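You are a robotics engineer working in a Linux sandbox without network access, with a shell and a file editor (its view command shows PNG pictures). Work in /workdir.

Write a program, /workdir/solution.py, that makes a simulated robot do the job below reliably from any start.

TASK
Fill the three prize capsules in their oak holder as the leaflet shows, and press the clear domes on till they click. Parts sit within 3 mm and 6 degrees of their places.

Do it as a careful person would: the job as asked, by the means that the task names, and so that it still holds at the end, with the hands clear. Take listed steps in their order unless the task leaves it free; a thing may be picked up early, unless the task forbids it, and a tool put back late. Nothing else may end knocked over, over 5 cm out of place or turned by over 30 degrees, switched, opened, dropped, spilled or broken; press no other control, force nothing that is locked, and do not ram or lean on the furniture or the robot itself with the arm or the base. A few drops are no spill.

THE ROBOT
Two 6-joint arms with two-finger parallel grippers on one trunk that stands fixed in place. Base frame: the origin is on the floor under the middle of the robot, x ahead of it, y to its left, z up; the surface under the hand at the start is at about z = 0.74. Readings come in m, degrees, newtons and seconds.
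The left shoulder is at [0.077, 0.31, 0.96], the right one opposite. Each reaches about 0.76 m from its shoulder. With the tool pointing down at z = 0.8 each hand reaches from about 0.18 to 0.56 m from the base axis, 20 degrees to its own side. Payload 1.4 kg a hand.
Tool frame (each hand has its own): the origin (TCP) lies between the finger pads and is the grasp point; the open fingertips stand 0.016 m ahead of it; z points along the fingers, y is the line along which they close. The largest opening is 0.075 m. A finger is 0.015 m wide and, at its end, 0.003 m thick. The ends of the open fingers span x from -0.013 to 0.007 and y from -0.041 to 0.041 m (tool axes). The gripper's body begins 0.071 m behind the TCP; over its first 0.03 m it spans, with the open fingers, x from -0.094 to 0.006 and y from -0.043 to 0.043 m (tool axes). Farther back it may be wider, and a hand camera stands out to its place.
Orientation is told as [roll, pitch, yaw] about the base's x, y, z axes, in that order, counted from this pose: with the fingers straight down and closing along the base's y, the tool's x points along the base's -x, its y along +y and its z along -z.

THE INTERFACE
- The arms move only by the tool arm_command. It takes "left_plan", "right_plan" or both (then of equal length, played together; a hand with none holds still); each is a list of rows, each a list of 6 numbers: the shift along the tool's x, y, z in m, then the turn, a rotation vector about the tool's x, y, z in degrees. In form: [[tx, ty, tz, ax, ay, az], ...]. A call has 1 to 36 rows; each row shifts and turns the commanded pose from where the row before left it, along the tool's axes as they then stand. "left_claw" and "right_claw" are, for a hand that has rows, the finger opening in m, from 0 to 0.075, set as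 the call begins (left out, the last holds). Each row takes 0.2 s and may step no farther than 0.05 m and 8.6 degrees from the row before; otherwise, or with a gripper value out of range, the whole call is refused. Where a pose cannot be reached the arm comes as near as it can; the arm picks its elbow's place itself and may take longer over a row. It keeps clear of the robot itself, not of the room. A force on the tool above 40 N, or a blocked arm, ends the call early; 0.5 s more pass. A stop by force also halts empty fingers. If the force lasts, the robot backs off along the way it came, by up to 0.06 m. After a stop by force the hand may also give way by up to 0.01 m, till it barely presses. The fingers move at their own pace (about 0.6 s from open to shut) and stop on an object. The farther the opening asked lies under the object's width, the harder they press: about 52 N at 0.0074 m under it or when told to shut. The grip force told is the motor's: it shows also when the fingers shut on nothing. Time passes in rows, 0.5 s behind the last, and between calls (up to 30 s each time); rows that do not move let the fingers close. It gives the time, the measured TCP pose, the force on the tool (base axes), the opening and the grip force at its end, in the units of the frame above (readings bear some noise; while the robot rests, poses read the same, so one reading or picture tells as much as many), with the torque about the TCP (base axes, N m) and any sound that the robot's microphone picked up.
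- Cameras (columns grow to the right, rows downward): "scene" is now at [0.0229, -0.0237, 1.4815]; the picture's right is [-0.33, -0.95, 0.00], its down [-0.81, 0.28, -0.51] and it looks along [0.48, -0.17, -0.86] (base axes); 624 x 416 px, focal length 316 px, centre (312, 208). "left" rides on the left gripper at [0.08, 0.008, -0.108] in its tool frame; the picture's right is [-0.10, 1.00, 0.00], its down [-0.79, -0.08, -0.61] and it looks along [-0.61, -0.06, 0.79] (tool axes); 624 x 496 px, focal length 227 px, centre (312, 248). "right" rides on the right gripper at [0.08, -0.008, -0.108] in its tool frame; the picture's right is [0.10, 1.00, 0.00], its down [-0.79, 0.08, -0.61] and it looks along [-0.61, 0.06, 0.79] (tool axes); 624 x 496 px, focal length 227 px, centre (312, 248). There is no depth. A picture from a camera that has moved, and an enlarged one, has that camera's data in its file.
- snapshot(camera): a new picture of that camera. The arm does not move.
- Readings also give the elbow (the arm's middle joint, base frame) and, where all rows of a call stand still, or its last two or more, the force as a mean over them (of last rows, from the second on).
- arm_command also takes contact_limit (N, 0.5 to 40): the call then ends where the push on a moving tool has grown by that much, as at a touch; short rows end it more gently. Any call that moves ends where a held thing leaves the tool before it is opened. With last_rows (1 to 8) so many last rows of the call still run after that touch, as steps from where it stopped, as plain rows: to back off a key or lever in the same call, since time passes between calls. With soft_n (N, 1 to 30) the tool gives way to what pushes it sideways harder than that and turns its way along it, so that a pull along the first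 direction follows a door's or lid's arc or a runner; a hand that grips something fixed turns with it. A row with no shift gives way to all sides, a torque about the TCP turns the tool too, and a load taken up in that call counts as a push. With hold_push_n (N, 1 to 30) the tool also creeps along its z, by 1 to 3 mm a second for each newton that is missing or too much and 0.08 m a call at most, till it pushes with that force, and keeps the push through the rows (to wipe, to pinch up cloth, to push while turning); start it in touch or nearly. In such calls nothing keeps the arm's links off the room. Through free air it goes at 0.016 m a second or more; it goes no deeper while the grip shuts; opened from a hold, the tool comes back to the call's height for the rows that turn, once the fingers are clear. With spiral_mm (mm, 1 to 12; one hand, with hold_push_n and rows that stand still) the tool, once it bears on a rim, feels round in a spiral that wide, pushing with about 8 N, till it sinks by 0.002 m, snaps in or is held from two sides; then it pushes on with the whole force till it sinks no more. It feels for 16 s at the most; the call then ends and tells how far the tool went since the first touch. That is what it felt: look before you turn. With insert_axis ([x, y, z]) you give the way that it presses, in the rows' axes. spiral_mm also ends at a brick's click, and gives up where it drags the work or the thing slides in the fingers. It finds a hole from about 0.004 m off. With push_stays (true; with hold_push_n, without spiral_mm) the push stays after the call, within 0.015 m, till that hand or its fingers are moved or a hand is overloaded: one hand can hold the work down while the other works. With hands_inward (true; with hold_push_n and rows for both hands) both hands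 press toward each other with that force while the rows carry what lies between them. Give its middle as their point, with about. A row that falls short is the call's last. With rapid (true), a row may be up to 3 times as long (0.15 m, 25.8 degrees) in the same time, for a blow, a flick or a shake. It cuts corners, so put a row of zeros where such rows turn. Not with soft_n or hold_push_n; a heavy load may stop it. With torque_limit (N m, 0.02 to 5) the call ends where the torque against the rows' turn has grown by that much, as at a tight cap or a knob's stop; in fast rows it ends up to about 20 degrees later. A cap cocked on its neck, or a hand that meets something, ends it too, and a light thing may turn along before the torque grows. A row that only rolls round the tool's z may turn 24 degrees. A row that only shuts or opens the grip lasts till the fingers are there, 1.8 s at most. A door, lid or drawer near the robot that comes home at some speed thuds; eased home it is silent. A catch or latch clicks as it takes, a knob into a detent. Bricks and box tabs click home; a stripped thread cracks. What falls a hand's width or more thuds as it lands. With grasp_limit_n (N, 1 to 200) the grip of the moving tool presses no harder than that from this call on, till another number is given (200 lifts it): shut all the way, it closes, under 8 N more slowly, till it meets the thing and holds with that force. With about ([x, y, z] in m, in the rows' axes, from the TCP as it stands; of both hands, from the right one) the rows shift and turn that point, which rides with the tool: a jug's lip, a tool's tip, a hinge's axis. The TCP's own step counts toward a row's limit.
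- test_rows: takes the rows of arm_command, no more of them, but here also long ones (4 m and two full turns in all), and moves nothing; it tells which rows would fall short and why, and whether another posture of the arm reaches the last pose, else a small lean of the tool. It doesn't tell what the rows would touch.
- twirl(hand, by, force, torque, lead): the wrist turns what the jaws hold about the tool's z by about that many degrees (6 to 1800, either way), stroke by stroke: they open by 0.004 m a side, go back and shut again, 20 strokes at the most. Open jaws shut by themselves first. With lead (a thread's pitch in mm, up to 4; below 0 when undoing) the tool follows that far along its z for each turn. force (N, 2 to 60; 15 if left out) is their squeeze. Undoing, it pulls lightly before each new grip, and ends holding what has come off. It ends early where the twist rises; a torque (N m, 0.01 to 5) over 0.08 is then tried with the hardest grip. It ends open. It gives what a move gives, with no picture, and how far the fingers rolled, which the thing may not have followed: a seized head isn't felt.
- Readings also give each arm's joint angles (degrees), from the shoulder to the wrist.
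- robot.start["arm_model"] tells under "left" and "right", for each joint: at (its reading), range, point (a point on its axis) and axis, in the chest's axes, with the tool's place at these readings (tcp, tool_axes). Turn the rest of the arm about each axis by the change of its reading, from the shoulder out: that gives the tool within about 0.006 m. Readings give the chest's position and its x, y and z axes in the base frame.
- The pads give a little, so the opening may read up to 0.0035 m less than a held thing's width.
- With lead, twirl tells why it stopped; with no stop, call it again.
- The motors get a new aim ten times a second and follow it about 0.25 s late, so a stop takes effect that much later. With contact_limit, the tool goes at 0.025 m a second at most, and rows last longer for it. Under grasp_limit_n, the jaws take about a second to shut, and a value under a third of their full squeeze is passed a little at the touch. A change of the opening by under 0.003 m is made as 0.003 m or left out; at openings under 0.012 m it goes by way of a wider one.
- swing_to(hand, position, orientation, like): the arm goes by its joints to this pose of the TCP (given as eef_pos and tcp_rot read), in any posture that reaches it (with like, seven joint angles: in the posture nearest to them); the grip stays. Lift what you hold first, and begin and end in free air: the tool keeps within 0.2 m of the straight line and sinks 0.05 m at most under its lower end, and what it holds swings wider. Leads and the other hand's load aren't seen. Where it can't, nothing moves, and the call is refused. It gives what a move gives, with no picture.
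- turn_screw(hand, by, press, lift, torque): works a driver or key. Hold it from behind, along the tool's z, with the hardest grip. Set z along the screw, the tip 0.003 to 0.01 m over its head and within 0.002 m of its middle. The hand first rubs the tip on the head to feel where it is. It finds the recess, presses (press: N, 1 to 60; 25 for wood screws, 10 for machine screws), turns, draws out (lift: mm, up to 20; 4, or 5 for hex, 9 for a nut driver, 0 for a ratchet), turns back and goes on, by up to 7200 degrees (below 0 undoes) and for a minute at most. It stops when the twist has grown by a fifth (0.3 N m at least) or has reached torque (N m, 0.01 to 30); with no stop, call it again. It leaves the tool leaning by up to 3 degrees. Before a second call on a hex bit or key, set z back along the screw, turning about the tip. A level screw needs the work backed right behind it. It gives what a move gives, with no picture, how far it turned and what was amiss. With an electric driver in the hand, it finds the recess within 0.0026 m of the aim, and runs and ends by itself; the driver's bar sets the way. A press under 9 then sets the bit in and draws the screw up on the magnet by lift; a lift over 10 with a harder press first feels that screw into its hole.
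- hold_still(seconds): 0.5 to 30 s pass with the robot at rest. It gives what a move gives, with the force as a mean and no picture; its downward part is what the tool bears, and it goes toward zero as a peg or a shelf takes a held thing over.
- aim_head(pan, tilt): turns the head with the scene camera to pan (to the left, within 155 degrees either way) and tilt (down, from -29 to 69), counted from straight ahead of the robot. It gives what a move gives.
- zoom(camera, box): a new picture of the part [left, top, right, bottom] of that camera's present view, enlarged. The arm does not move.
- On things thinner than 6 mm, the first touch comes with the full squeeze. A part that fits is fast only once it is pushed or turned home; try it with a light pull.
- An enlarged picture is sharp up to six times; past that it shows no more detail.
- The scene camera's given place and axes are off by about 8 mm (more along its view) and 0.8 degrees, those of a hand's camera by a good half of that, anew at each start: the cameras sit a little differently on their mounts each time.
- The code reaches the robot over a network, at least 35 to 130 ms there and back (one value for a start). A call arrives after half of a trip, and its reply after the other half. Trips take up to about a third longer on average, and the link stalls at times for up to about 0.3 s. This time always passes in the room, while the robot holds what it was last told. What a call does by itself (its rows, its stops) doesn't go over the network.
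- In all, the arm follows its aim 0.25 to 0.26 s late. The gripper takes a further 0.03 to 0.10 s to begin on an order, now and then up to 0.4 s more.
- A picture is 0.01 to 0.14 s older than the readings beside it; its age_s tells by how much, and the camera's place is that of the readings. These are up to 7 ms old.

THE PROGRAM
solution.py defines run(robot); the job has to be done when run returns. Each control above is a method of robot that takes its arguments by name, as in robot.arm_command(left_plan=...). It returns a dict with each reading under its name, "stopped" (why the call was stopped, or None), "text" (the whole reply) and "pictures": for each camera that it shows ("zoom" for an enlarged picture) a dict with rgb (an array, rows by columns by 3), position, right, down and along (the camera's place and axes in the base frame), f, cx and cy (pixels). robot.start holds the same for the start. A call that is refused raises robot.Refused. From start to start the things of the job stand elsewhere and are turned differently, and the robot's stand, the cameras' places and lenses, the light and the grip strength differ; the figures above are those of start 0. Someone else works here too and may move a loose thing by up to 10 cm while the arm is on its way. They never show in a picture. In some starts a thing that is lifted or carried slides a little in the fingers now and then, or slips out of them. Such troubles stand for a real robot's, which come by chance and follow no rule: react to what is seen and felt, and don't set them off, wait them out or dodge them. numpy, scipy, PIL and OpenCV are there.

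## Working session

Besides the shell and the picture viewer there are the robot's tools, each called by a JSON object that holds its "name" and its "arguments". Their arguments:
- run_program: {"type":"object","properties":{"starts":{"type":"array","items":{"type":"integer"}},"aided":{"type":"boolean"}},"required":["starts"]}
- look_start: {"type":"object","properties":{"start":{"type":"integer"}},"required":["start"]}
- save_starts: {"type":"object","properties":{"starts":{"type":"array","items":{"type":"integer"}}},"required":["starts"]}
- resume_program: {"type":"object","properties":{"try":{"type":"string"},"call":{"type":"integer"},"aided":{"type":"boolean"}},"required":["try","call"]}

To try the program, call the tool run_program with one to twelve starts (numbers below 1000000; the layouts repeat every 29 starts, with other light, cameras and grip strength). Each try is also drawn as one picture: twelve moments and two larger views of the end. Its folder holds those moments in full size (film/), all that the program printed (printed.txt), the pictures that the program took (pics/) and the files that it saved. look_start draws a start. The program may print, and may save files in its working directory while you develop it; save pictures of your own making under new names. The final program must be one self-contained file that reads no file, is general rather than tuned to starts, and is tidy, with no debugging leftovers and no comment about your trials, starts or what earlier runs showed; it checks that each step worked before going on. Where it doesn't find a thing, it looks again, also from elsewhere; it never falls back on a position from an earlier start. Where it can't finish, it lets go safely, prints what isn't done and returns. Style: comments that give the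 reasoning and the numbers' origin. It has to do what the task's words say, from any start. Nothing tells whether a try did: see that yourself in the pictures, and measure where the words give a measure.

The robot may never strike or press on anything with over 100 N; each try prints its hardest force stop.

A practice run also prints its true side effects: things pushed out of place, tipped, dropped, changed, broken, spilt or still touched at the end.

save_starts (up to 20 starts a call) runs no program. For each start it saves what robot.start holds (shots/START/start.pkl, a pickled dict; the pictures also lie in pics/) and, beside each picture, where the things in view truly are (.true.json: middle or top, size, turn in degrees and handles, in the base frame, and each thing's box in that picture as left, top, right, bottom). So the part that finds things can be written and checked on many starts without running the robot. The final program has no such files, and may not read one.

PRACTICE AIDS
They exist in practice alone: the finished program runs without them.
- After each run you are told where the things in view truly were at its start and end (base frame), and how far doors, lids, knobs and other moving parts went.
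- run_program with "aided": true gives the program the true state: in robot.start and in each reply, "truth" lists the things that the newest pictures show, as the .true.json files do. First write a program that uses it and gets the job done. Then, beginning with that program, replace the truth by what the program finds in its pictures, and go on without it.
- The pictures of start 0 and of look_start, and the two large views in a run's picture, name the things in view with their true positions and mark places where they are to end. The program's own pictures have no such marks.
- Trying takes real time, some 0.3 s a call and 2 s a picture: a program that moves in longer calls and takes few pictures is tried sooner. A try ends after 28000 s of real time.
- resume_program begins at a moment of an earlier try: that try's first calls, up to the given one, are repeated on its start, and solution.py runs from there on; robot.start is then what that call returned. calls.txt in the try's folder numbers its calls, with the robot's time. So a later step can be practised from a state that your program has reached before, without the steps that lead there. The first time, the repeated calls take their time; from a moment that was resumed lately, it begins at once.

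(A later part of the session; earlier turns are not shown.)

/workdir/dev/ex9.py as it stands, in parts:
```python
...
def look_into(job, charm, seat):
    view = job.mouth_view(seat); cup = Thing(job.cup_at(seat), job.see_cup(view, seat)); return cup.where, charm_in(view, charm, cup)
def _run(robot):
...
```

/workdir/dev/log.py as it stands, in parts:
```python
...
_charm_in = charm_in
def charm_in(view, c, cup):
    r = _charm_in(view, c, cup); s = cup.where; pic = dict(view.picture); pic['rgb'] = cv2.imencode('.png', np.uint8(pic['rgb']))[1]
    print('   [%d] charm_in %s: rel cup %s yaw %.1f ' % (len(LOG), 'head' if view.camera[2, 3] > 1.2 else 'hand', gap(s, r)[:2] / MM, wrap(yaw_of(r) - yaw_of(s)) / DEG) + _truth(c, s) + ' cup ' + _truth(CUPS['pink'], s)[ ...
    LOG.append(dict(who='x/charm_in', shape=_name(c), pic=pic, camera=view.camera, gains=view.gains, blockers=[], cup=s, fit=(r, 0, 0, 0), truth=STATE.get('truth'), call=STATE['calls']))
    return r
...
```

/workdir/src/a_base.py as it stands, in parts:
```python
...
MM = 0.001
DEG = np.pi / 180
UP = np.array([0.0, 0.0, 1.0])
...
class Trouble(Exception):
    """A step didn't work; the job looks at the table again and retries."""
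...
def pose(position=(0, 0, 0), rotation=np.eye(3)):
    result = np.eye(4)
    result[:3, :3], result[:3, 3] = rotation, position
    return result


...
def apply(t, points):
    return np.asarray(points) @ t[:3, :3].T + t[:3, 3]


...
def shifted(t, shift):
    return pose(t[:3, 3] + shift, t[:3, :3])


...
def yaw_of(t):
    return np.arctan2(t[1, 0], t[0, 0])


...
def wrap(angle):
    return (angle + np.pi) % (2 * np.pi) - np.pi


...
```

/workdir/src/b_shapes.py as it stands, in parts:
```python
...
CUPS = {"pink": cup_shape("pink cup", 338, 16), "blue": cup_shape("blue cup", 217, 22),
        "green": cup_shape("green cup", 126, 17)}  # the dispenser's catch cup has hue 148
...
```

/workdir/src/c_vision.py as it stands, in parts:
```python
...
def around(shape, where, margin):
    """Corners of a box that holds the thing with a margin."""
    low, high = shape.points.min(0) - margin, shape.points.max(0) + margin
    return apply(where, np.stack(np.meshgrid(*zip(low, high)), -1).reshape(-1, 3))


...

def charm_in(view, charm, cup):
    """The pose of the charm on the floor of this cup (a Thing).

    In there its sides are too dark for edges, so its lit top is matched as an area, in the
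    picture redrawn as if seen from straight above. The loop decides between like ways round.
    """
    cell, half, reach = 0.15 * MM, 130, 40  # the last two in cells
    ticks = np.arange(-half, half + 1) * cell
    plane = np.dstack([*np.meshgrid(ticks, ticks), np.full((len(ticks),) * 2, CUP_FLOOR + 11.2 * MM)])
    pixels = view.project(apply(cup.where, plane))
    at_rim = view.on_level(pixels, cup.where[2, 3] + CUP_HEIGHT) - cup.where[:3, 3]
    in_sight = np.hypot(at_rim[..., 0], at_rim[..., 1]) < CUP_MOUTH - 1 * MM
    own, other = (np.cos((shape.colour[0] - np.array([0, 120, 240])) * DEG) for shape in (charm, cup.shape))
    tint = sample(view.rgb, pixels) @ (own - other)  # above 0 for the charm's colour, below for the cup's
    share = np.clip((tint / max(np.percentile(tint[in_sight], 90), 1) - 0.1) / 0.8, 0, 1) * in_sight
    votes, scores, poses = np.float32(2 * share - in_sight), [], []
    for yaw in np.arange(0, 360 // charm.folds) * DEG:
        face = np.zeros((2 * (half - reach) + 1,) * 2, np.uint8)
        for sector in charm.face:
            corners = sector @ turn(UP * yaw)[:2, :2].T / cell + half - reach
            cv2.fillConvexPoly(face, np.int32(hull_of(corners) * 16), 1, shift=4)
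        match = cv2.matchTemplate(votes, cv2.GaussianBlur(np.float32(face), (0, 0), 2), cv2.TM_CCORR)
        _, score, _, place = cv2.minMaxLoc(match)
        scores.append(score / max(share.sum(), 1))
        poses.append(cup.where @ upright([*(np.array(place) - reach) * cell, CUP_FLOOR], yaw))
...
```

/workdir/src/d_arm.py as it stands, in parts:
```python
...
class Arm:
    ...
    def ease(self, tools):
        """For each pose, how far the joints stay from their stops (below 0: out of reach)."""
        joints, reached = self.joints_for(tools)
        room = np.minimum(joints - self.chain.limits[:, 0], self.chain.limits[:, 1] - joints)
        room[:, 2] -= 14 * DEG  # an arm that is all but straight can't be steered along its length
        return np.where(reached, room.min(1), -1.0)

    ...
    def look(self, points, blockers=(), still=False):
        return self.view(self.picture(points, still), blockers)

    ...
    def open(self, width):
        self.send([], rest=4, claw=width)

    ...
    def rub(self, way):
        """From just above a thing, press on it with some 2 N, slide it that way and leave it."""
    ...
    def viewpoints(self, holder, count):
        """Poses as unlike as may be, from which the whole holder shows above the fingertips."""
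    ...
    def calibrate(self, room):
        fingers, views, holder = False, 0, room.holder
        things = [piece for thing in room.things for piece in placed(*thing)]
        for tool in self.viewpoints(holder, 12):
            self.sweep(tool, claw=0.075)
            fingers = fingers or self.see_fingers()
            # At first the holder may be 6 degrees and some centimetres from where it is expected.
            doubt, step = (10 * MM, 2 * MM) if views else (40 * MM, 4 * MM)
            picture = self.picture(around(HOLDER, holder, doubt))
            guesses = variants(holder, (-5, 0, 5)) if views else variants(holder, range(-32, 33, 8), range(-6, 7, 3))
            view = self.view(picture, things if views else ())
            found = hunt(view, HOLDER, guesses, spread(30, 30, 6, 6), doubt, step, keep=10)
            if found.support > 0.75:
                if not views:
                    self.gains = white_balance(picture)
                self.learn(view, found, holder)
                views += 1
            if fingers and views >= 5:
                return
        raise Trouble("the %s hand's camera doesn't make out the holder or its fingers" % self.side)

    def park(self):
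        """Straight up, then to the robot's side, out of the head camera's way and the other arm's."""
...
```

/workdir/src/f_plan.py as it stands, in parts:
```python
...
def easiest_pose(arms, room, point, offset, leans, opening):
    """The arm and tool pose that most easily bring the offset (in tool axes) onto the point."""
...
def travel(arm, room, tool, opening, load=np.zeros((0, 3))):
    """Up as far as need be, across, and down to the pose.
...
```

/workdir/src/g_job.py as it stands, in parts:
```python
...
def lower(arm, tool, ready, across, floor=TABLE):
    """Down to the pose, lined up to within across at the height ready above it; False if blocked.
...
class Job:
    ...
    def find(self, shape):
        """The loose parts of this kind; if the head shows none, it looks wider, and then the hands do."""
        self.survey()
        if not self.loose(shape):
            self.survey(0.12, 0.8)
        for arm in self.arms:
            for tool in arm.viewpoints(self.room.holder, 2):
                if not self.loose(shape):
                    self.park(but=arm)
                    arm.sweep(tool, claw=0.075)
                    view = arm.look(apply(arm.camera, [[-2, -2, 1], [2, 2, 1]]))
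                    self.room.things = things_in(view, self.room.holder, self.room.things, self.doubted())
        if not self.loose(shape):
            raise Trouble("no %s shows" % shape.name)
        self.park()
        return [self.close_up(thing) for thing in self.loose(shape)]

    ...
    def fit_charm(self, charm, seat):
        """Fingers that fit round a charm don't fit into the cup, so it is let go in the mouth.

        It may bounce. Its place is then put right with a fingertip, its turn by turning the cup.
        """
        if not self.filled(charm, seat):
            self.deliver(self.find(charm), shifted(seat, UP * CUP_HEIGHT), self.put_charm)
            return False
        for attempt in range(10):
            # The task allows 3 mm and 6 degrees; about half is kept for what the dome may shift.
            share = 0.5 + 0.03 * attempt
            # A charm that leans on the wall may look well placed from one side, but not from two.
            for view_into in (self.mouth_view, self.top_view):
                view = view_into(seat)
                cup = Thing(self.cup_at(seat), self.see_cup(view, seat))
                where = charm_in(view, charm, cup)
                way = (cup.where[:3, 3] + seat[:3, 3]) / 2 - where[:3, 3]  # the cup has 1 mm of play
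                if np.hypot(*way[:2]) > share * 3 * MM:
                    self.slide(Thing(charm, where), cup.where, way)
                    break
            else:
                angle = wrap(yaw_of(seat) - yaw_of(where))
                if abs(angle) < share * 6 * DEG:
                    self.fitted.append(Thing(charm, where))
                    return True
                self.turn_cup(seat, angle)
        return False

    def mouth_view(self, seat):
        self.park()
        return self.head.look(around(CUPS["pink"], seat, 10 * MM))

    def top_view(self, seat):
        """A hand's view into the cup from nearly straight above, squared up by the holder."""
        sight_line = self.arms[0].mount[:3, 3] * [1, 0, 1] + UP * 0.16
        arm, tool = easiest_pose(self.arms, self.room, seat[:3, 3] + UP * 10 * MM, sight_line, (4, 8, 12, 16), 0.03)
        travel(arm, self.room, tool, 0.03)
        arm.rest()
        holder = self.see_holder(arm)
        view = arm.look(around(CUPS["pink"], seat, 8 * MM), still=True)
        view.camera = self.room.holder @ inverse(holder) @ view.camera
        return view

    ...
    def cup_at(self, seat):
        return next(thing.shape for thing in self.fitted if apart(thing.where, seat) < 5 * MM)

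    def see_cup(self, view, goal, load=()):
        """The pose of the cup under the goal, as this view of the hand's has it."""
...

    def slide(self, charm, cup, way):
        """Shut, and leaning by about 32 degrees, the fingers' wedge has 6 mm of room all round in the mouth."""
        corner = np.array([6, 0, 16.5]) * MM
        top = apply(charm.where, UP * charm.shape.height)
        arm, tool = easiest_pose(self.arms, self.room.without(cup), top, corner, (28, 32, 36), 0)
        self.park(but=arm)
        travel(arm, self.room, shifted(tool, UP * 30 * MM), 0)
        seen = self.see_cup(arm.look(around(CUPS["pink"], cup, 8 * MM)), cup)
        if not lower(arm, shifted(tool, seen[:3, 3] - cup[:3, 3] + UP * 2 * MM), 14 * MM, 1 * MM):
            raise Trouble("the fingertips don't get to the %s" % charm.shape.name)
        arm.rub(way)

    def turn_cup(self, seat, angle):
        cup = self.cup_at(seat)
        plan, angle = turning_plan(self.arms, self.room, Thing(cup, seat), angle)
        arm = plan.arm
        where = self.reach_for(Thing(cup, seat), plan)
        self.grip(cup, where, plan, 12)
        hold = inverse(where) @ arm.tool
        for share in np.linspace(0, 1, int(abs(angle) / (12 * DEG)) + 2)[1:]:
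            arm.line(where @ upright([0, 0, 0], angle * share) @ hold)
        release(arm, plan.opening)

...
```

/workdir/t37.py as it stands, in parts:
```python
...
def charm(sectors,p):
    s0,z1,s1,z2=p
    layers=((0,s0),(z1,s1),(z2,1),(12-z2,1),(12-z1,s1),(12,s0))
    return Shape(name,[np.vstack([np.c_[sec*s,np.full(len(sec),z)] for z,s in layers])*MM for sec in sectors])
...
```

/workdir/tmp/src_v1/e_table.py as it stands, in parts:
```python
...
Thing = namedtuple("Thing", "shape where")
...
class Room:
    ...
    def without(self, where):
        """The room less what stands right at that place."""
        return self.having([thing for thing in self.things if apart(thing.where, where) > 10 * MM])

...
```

```bash
cd /workdir && sed -E 's/ +/ /g' runs/023_start2/log.txt | cut -c1-170; tail -8 runs/023_start2/calls.txt | cut -c1-200
```

```text
 [0] face_holder/<genexpr>/aim holder sup 0.94 vis 1.00 off [ 5.3 0.6 -7.1 -0.5 0.5 0.1] at [455.3 60.6 732.9] yaw 0.1
 survey -> pink(474,248) blue(636,134) green(419,361) star(538,78) heart(369,137) flower(381,-122) dome(512,-114) dome(534,-23) tube(501,436) dome(367,-234)
 [1] calibrate/calibrate/see_fingers fingertips sup 0.96 vis 0.25 off [ 2.4 -0.3 -2.4 0. -0. -0.1] at [ 2.4 -0.3 -2.4] yaw -0.1
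 [2] _run/calibrate/calibrate holder sup 0.97 vis 1.00 off [ 4.6 1.6 0.2 -2.3 -0.4 1.8] at [459.9 62.1 740.2] yaw 1.9
 [3] _run/calibrate/calibrate holder sup 0.93 vis 1.00 off [ 0. 0.9 -2.9 -0.1 0.6 0.2] at [455.3 61.5 737.1] yaw 0.3
 [4] _run/calibrate/calibrate holder sup 0.94 vis 1.00 off [-0.4 -0.7 -0. 0.1 0.2 0.1] at [454.9 59.9 740. ] yaw 0.2
 [5] _run/calibrate/calibrate holder sup 0.91 vis 1.00 off [ 2.2 2.4 1. -0. -0.2 0.1] at [457.5 63. 741. ] yaw 0.1
 [6] _run/calibrate/calibrate holder sup 0.98 vis 1.00 off [-0.9 2.7 0.2 -0.1 0.4 0.2] at [454.4 63.3 740.2] yaw 0.3
 survey -> pink(474,248) blue(636,134) green(419,361) star(538,77) heart(369,137) flower(381,-122) dome(512,-114) dome(534,-24) tube(499,435) dome(367,-232)
 [7] calibrate/calibrate/see_fingers fingertips sup 0.93 vis 0.26 off [ 4.3 2.6 -4.3 0. -0. -0.1] at [ 4.3 2.6 -4.3] yaw -0.1
 [8] _run/calibrate/calibrate holder sup 0.97 vis 1.00 off [ 5. 13.7 3. -0.7 -1.4 3. ] at [460.3 74.2 743. ] yaw 3.1
END calls 33 t 70.3 cpu 14
26 56.9 s arm_command
27 57.0 s zoom
28 57.1 s zoom
29 67.8 s arm_command
30 68.9 s hold_still
31 69.0 s zoom
32 70.3 s hold_still
33 70.4 s zoom
```

```bash
cd /workdir && python3 - <<'E'
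s=open('src/d_arm.py').read()
s=s.replace('''        for tool in self.viewpoints(holder, 12):
            self.sweep''','''        for tool in self.viewpoints(holder, 12):
            if self.ease(tool[None])[0] < 5 * DEG:  # what was learnt meanwhile may have put it out of reach
                continue
            self.sweep''')
open('src/d_arm.py','w').write(s)
s=open('src/c_vision.py').read()
s=s.replace('def charm_in(view, charm, cup):','def charm_in(view, charm, cup, yaws):').replace('The pose of the charm on the floor of this cup (a Thing).','The pose of the charm on the floor of this cup (a Thing), at one of these yaws (degrees).').replace('for yaw in np.arange(0, 360 // charm.folds) * DEG:','for yaw in np.multiply(yaws, DEG):')
open('src/c_vision.py','w').write(s)
s=open('src/g_job.py').read()
old=s[s.index('            # A charm that leans on the wall may'):s.index('    def mouth_view(')]
new='''            way, where = self.way_home(self.top_view(seat), charm, seat, range(360 // charm.folds))
            angle = wrap(yaw_of(seat) - yaw_of(where))
            if np.linalg.norm(way) < share * 3 * MM and abs(angle) < share * 6 * DEG:
                # A charm that leans on the wall may look well placed from one side, but not from two.
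                way, where = self.way_home(self.mouth_view(seat), charm, seat, [-angle / DEG])
                if np.linalg.norm(way) < 0.5 * MM + share * 3 * MM:
                    self.fitted.append(Thing(charm, where))
                    return True
            if np.linalg.norm(way) < share * 3 * MM:
                self.turn_cup(seat, angle)
            else:
                self.slide(Thing(charm, where), seat, way)
        return False

    def way_home(self, view, charm, seat, yaws):
        """The level shift from the charm to its place, and its pose. A cup has 1 mm of play in its hole."""
        cup = Thing(self.cup_at(seat), self.see_cup(view, seat))
        where = charm_in(view, charm, cup, yaws)
        return ((cup.where[:3, 3] + seat[:3, 3]) / 2 - where[:3, 3]) * [1, 1, 0], where

'''
s=s.replace(old,new)
old=s[s.index('    def slide('):s.index('    def turn_cup(')]
new='''    def slide(self, charm, seat, way):
        """Shut, and leaning by about 32 degrees, the fingers' wedge has 6 mm of room all round in the mouth."""
        corner, top = np.array([6, 0, 16.5]) * MM, apply(charm.where, UP * charm.shape.height)
        arm, tool = easiest_pose(self.arms, self.room.without(seat), top, corner, (28, 32, 36), 0)
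        self.park(but=arm)
        travel(arm, self.room, shifted(tool, UP * 30 * MM), 0)
        cup = self.see_cup(arm.look(around(CUPS["pink"], seat, 8 * MM)), seat)
        if not lower(arm, shifted(tool, cup[:3, 3] - seat[:3, 3] + UP * 2 * MM), 14 * MM, 1 * MM):
            raise Trouble("the fingertips don't get to the %s" % charm.shape.name)
        arm.rub(way)

'''
s=s.replace(old,new)
s=s.replace('''        travel(arm, self.room, tool, 0.03)
''','''        self.park(but=arm)
        travel(arm, self.room, tool, 0.03)
''')
open('src/g_job.py','w').write(s)
s=open('dev/log.py').read()
s=s.replace('def charm_in(view, c, cup):\n    r = _charm_in(view, c, cup)','def charm_in(view, c, cup, yaws):\n    r = _charm_in(view, c, cup, yaws)')
open('dev/log.py','w').write(s)
s=open('dev/ex9.py').read()
s=s.replace('return cup.where, charm_in(view, charm, cup)','return seat, charm_in(view, charm, cup, range(360 // charm.folds))').replace('job.mouth_view(seat)','job.top_view(seat)')
open('dev/ex9.py','w').write(s)
E
dev/build.sh dev/log.py dev/ex9.py
```

```text
(no output)
```

{"name": "run_program", "arguments": {"starts": [2], "aided": true}}

```text
start 2: the program ran to its end; ended at 1067 s after 660 calls; force stops 0; side effects: none; picture: runs/024_start2/film.png
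truly, at the start (base frame, m): capsule cup middle [0.48, 0.258, 0.754], turned -154.0 degrees; puffy star charm middle [0.542, 0.088, 0.746], turned -23.0 degrees; capsule cup middle [0.425, 0.371, 0.754], turned -136.0 degrees; puffy heart charm middle [0.375, 0.146, 0.746], turned 9.0 degrees; capsule cup middle [0.64, 0.144, 0.754], turned -78.0 degrees; puffy flower charm middle [0.385, -0.111, 0.746], turned -123.0 degrees; capsule dome middle [0.542, -0.018, 0.754], turned -100.0 degrees; capsule dome middle [0.375, -0.225, 0.754], turned 42.0 degrees; capsule dome middle [0.519, -0.107, 0.754], turned -122.0 degrees; dispenser tube middle [0.505, 0.445, 0.781], turned -90.0 degrees; gumball bead middle [0.425, 0.495, 0.764], turned -90.0 degrees; puffy butterfly charm middle [0.551, 0.04, 0.746], turned -78.0 degrees; gumball bead middle [0.425, 0.545, 0.764], turned -90.0 degrees; bead rest middle [0.425, 0.545, 0.747], turned -90.0 degrees; dispenser lid middle [0.505, 0.52, 0.746], turned -90.0 degrees; gumball bead middle [0.425, 0.595, 0.764], turned -90.0 degrees
truly, at the end (base frame, m): capsule cup middle [0.459, 0.145, 0.765], turned -170.0 degrees; puffy star charm middle [0.462, 0.145, 0.76], turned -90.0 degrees; capsule cup middle [0.46, 0.069, 0.765], turned -177.0 degrees; puffy heart charm middle [0.46, 0.07, 0.76], turned -90.0 degrees; capsule cup middle [0.459, -0.004, 0.765], turned -110.0 degrees; puffy flower charm middle [0.46, -0.002, 0.76], turned -92.0 degrees; capsule dome middle [0.542, -0.018, 0.754], turned -100.0 degrees; capsule dome middle [0.375, -0.225, 0.754], turned 42.0 degrees; capsule dome middle [0.519, -0.107, 0.754], turned -122.0 degrees; gumball bead middle [0.425, 0.545, 0.764], turned -90.0 degrees; gumball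 bead middle [0.425, 0.495, 0.764], turned -90.0 degrees; gumball bead middle [0.425, 0.595, 0.764], turned -90.0 degrees; bead rest middle [0.425, 0.545, 0.747], turned -90.0 degrees; dispenser tube middle [0.505, 0.445, 0.781], turned -90.0 degrees; dispenser lid middle [0.505, 0.52, 0.746], turned -90.0 degrees; catch cup middle [0.505, 0.595, 0.749], turned -90.0 degrees
END calls 660 t 1066.7 cpu 109
```

```bash
cd /workdir && grep -E "SLIDE|Trying" runs/024_start2/log.txt | sed -E 's/ +/ /g' | cut -c1-170; grep -E "RUB (down|up)" runs/024_start2/log.txt | head -12 | sed -E 's/ +/ /g'; grep "charm_in" runs/024_start2/log.txt | sed -n '1p;8p;15p' | sed -E 's/ +/ /g'
```

```text
SLIDE star mode 7 heading -20 wanted [-1.7 -0.2] got [-3.3 -0.7] turn 0.0
SLIDE star mode 7 heading -20 wanted [4.7 0.6] got [ 4.7 -1.7] turn 0.0
SLIDE star mode 9 heading -20 wanted [1.9 4.6] got [0.3 5.6] turn -0.0
SLIDE star mode 9 heading -20 wanted [-0.2 -3.3] got [-1.2 -3.9] turn -0.0
SLIDE star mode 5 heading -20 wanted [-0.2 3.4] got [-1.8 3.2] turn 0.0
SLIDE star mode 5 heading -20 wanted [ 2.7 -2.6] got [ 3.8 -3. ] turn 0.0
SLIDE heart mode 7 heading -30 wanted [ 0.6 -3. ] got [ 1.8 -1.1] turn 0.0
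SLIDE heart mode 7 heading -30 wanted [-2.6 0.7] got [-5.9 3.2] turn -0.0
SLIDE heart mode 9 heading -30 wanted [ 0.5 -3.4] got [ 0.8 -5.2] turn 1.0
SLIDE heart mode 9 heading -30 wanted [2.5 2.7] got [1. 5.4] turn -0.0
SLIDE heart mode 5 heading -30 wanted [ 1.6 -5.7] got [ 1.1 -3.4] turn -1.0
SLIDE heart mode 5 heading -30 wanted [0.4 0.7] got [0.4 0.2] turn -0.0
SLIDE flower mode 7 heading -40 wanted [-0.2 1.8] got [-0.5 3. ] turn 144.0
SLIDE flower mode 7 heading -40 wanted [ 1.7 -3.8] got [ 3.1 -2.5] turn -144.0
SLIDE flower mode 9 heading -40 wanted [-2.3 1.5] got [-3.6 2.6] turn 144.0
SLIDE flower mode 9 heading -40 wanted [ 2.3 -3.9] got [ 1.2 -2.4] turn -142.0
SLIDE flower mode 5 heading -40 wanted [3.1 0.7] got [ 3.2 -0.1] turn -2.0
SLIDE flower mode 5 heading -40 wanted [-2.1 -1.4] got [-2.1 0.6] turn 0.0
 RUB down [-1. -0.2 -2.5] [-1.39, 0.52, 2.99]
 RUB up [-6.9 -0.3 3. ] [0.84, 0.13, -0.84]
 RUB down [ 0. -0.2 -2. ] [-0.59, 0.5, 2.65]
 RUB up [ 5.6 -0.4 1.7] [0.24, -0.16, -0.5]
 RUB down [-0.3 0.1 -2.6] [-1.87, 1.03, 3.72]
 RUB up [-4.2 10.5 2.8] [0.72, -0.32, -0.63]
 RUB down [ 0.4 -0.3 -1.3] [-1.06, 0.77, 2.85]
 RUB up [-3.1 -3.4 6.7] [1.1, -0.38, -0.17]
 RUB down [-0.5 0.6 -2.9] [0.45, 0.18, 0.53]
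 RUB up [-2.9 6.3 3.2] [0.37, -0.17, -0.33]
 RUB down [-0.1 -0.1 -1.6] [-0.51, 0.13, 2.0]
 RUB up [ 3.7 -3. 2.4] [0.28, -0.09, -0.78]
 [28] charm_in hand: rel cup [-0.4 0.3] yaw 0.0 TRUTH [0.46, 0.145, 0.76] yaw 0 tilt 0 cup [0.459, 0.145, 0.765] y
 [68] charm_in hand: rel cup [0.2 0.9] yaw 0.0 TRUTH [0.461, 0.071, 0.76] yaw -1 tilt 0 cup [0.461, 0.069, 0.765] y
 [108] charm_in hand: rel cup [-0.8 0.1] yaw -3.0 TRUTH [0.458, -0.003, 0.76] yaw -2 tilt 0 cup [0.459, -0.005, 0.765] 
```

```bash
cd /workdir && ls && wc -l src/* dev/* && cat dev/build.sh && cat src/a_base.py src/b_shapes.py
```

```text
dev
mont.py
pics
runs
shots
solution.py
src
start0
t1.py
t10.py
t11.py
t12.py
t13.py
t14.py
t15.py
t16.py
t17.py
t18.py
t19.py
t2.py
t20.py
t21.py
t22.py
t23.py
t24.py
t25.py
t26.py
t27.py
t28.py
t29.py
t3.py
t30.py
t31.py
t32.py
t33.py
t34.py
t35.py
t36.py
t37.py
t38.py
t39.py
t4.py
t40.py
t41.py
t42.py
t43.py
t5.py
t6.py
t7.py
t8.py
t9.py
tab.py
tmp
   110 src/a_base.py
   131 src/b_shapes.py
   376 src/c_vision.py
   346 src/d_arm.py
   215 src/e_table.py
   161 src/f_plan.py
   486 src/g_job.py
     3 dev/build.sh
    41 dev/ex1.py
    45 dev/ex2.py
    24 dev/ex3.py
    13 dev/ex4.py
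    34 dev/ex5.py
    26 dev/ex6.py
    21 dev/ex7.py
    30 dev/ex8.py
    33 dev/ex9.py
    61 dev/exc.py
    37 dev/kin.py
    88 dev/log.py
    10 dev/mv.py
     3 dev/p.sh
     8 dev/see.py
    11 dev/show.py
    64 dev/util.py
    31 dev/vis0.py
  2408 total
#!/bin/bash
# usage: dev/build.sh [extra files]
cd /workdir; cat src/[a-z]_*.py "$@" > solution.py; python3 -c "import ast;ast.parse(open('solution.py').read())"
"""Fill three prize capsules in their oak holder and click the domes on.

The head camera maps the table, with the holder as its yardstick. The arms' readings are
degrees off, so each arm is calibrated by looking at the holder, and every grasp and every
fit is aimed with the hand camera, which sees part, fingers and holder in one picture.
Lengths are in m and angles in radians unless a name or comment says otherwise.
"""
import copy
from collections import namedtuple

import cv2
import numpy as np
from scipy.ndimage import maximum_filter1d
from scipy.optimize import least_squares
from scipy.spatial import ConvexHull
from scipy.spatial.transform import Rotation

MM = 0.001
DEG = np.pi / 180
UP = np.array([0.0, 0.0, 1.0])
POINTING_DOWN = np.diag([-1.0, 1.0, -1.0])  # the tool's axes at zero roll, pitch and yaw
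TABLE = 0.74  # height of the table top, from the task

# The leaflet, from left to right as one faces the holder's label: cup colour and its charm.
# It shows each charm in the middle of its cup, with the loop pointing away from the label.
LEAFLET = (("pink", "star"), ("green", "heart"), ("blue", "flower"))

# Sizes of the holder and the parts, measured in enlarged pictures.
HOLDER_HALF = (36.3 * MM, 125.3 * MM)
HOLDER_HEIGHT = 20 * MM
HOLE_PITCH, HOLE_RADIUS, HOLE_DEPTH = 75 * MM, 18.3 * MM, 9 * MM
CUP_HEIGHT, CUP_SHOULDER, CUP_FLOOR, CUP_MOUTH = 28 * MM, 22 * MM, 3 * MM, 18 * MM
SEAT = HOLDER_HEIGHT - HOLE_DEPTH  # a cup's foot in its hole, above the table


class Trouble(Exception):
    """A step didn't work; the job looks at the table again and retries."""


# ---------------------------------------------------------------- poses (4 x 4 matrices)

def turn(vector):
    """Rotation matrix of a rotation vector."""
    return cv2.Rodrigues(np.asarray(vector, float))[0]


def turn_of(matrix):
    return Rotation.from_matrix(matrix).as_rotvec()


def pose(position=(0, 0, 0), rotation=np.eye(3)):
    result = np.eye(4)
    result[:3, :3], result[:3, 3] = rotation, position
    return result


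def inverse(t):
    return pose(-t[:3, :3].T @ t[:3, 3], t[:3, :3].T)


def apply(t, points):
    return np.asarray(points) @ t[:3, :3].T + t[:3, 3]


def nudged(t, step):
    """The pose shifted by step[:3] and turned about its own origin by step[3:] (world axes)."""
    return pose(t[:3, 3] + step[:3], turn(step[3:]) @ t[:3, :3])


def shifted(t, shift):
    return pose(t[:3, 3] + shift, t[:3, :3])


def gap(start, end):
    """The step that nudges one pose into another."""
    return np.r_[end[:3, 3] - start[:3, 3], turn_of(end[:3, :3] @ start[:3, :3].T)]


def upright(position, yaw=0.0):
    return pose(position, turn(UP * yaw))


def yaw_of(t):
    return np.arctan2(t[1, 0], t[0, 0])


def tilt_of(t):
    return np.arccos(np.clip(t[2, 2], -1, 1))


def wrap(angle):
    return (angle + np.pi) % (2 * np.pi) - np.pi


def apart(a, b):
    """Horizontal distance of two poses."""
    return np.linalg.norm(a[:2, 3] - b[:2, 3])


def spread(across, height, tilt, yaw):
    """Standard deviations of a pose, from mm and degrees."""
    return np.array([across * MM, across * MM, height * MM, tilt * DEG, tilt * DEG, yaw * DEG])


def tool_pose(reply, side):
    """The TCP's pose as the motors read it."""
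    angles = Rotation.from_euler("xyz", reply[side + "_tcp_rot"], degrees=True)
    return pose(reply[side + "_eef_pos"], angles.as_matrix() @ POINTING_DOWN)


# ---------------------------------------------------------------- shapes

def faces_of(piece):
    """The planes that bound a convex piece."""
    return np.unique(ConvexHull(piece).equations.round(9), axis=0)


class Shape:
    """A thing as convex pieces (for its outline) and closed edges that show from above.

    The origin lies in the middle of its foot. colour is (hue, its range, least chroma), the
    hue in degrees after white balance. signs tells for each piece and crease whether it is
    whiter (1) or darker (-1) inside; clear pieces don't hide each other.
    """

    def __init__(self, name, pieces, creases=(), colour=None, signs=None, clear=False):
        self.name, self.pieces, self.creases = name, pieces, creases
        self.colour, self.signs, self.clear = colour, signs, clear
        self.solids = [] if clear else [faces_of(piece) for piece in pieces]
        self.points = np.vstack(pieces)
        self.height = self.points[:, 2].max()
        self.radius = np.hypot(self.points[:, 0], self.points[:, 1]).max()


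def ring(radius, z, y=0.0, count=48):
    angle = np.linspace(0, 2 * np.pi, count, endpoint=False)
    return np.c_[radius * np.cos(angle), y + radius * np.sin(angle), np.full(count, z)]


def lathe(*profile):
    """A convex round piece from (radius, height) pairs in mm."""
    return np.vstack([ring(r * MM, z * MM) for r, z in profile])


def holder_shape():
    top = np.array([[x * HOLDER_HALF[0], y * HOLDER_HALF[1], HOLDER_HEIGHT]
                    for x, y in ((-1, -1), (1, -1), (1, 1), (-1, 1))])
    holes = [ring(HOLE_RADIUS, HOLDER_HEIGHT, k * HOLE_PITCH) for k in (1, 0, -1)]
    return Shape("holder", [np.vstack([top, top - UP * 18.2 * MM])], [top] + holes)


def cup_shape(name, hue, hue_range):
    """A foot, a wider band and the spigot that takes the dome; in a hole the foot is hidden."""
    foot, band = lathe((17.1, 0), (18, 1), (18, 12.9)), lathe((22, 12.9), (22, 22))
    spigot = lathe((19.65, 22), (19.65, 26.8), (18.6, 28))
    creases = [ring(CUP_MOUTH, CUP_HEIGHT), ring(19.65 * MM, CUP_SHOULDER), ring(22 * MM, CUP_SHOULDER)]
    shape = Shape(name, [foot, band, spigot], creases + [ring(22 * MM, 12.9 * MM)], (hue, hue_range, 0.22))
    shape.seated = Shape(name, [band, spigot], creases, shape.colour)
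    return shape


def dome_shape():
    """A short tube under a flattened half ball.

    On the table its inner wall shows through the outer one; off it, its rim is a white ring.
    """
    angles = np.linspace(0, 88 * DEG, 14)
    walls = [lathe((rim, 0), *zip(r * np.cos(angles), 11.8 + (top - 11.8) * np.sin(angles)))
             for rim, r, top in ((22, 22, 28), (20, 20.7, 26.8))]
    shape = Shape("dome", walls, clear=True)
    shape.lifted = Shape("dome", walls[:1], [ring(22 * MM, 0), ring(20 * MM, 0)], signs=(1, 1, -1), clear=True)
    return shape


def charm_shape(name, sectors, loop, hue, hue_range, core=0):
    """A puffy charm from its outline: convex sectors (mm) round x = core, with the loop toward +x.

    Toward both faces the outline shrinks round that point.
    """
    layers = ((0, 0.72), (0.5, 0.845), (3.6, 1), (8.4, 1), (11.5, 0.845), (12, 0.72))
    pieces = [np.vstack([np.c_[sector * scale + [core, 0], np.full(len(sector), z)] for z, scale in layers]) * MM
              for sector in sectors]
    shape = Shape(name, pieces, (), (hue, hue_range, 0.3))
    shape.face = [(sector * 0.87 + [core, 0]) * MM for sector in sectors]  # the lit top
    shape.loop = np.array([loop, 0, 6]) * MM
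    shape.folds = 1 if core else 5  # so many ways round it has the same outline
    return shape


def five_fold(first, radii):
    """Five like sectors; the radii (mm) spread evenly over 72 degrees from the first angle on."""
    return [np.vstack([[0, 0], np.c_[radii * np.cos(a), radii * np.sin(a)]])
            for a in (np.linspace(first + 72 * k, first + 72 * (k + 1), len(radii)) * DEG for k in range(5))]


def heart_sectors():
    """The common heart curve, cut where it is hollow."""
    t = np.linspace(0, np.pi, 25)
    x = (13 * np.cos(t) - 5 * np.cos(2 * t) - 2 * np.cos(3 * t) - np.cos(4 * t)) * 0.79
    left, right = (np.c_[x, 16 * np.sin(t) ** 3 * 0.73 * side] for side in (1, -1))
    parts = (left[:18], right[:18], left[17:21], right[17:21], np.vstack([left[20:], right[20:]]))
    return [np.vstack([[0, 0], part]) for part in parts]


HOLDER = holder_shape()
DOME = dome_shape()
# The dispenser's clear tube is no part of the job, but it is tall and its collar looks like a dome.
TUBE = Shape("tube", [lathe((14, 0), (14, 70.6)), lathe((20.1, 70.6), (20.1, 75.6)), lathe((17.2, 75.6), (17.2, 82))],
             [ring(15 * MM, 82 * MM)])
CUPS = {"pink": cup_shape("pink cup", 338, 16), "blue": cup_shape("blue cup", 217, 22),
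        "green": cup_shape("green cup", 126, 17)}  # the dispenser's catch cup has hue 148
PETAL = np.array([7.5, 10.1, 11.1, 11.8, 12, 11.8, 11.1, 10.1, 7.5])
CHARMS = {"star": charm_shape("star", five_fold(-36, np.array([6.3, 12.05, 6.3])), 13, 49, 10),
          "heart": charm_shape("heart", heart_sectors(), 10, 357, 9, core=2),
          "flower": charm_shape("flower", five_fold(-18, PETAL), 13, 20, 10)}


def finger(side, opening):
    """A finger in tool axes, as seen from the side: a wedge whose +x edge is straight.

    Each row is a cut: z, the slanting edge's x and the thickness, in mm.
    """
    cuts = ((16.5, -5, 2.9), (-10, -28, 7.6), (-37, -56, 18), (-50, -92, 24), (-71, -92, 24))
    corners = [np.array([[x, side * (opening / MM / 2 + y), z] for x in (6, far) for y in (0, thick)])
               for z, far, thick in cuts]
    return [np.vstack(pair) * MM for pair in zip(corners, corners[1:])]


def hand_pieces(opening):
    """What hides things from the hand camera: both fingers and the gripper's body."""
    body = np.array([[x, y, z] for x in (6, -94) for y in (-50, 50) for z in (-62, -90)]) * MM
    return finger(1, opening) + finger(-1, opening) + [body]


def rim_pieces(cup):
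    """A flat collar round the mouth of a cup at this pose: it hides what the cup's wall hides."""
    inner, outer = (ring(radius, CUP_HEIGHT, count=16) for radius in (CUP_MOUTH + 0.8 * MM, 60 * MM))
    sectors = np.stack([inner, outer, np.roll(inner, 1, 0), np.roll(outer, 1, 0)], 1)
    return [apply(cup, np.vstack([sector, sector - UP * 0.2 * MM])) for sector in sectors]
```

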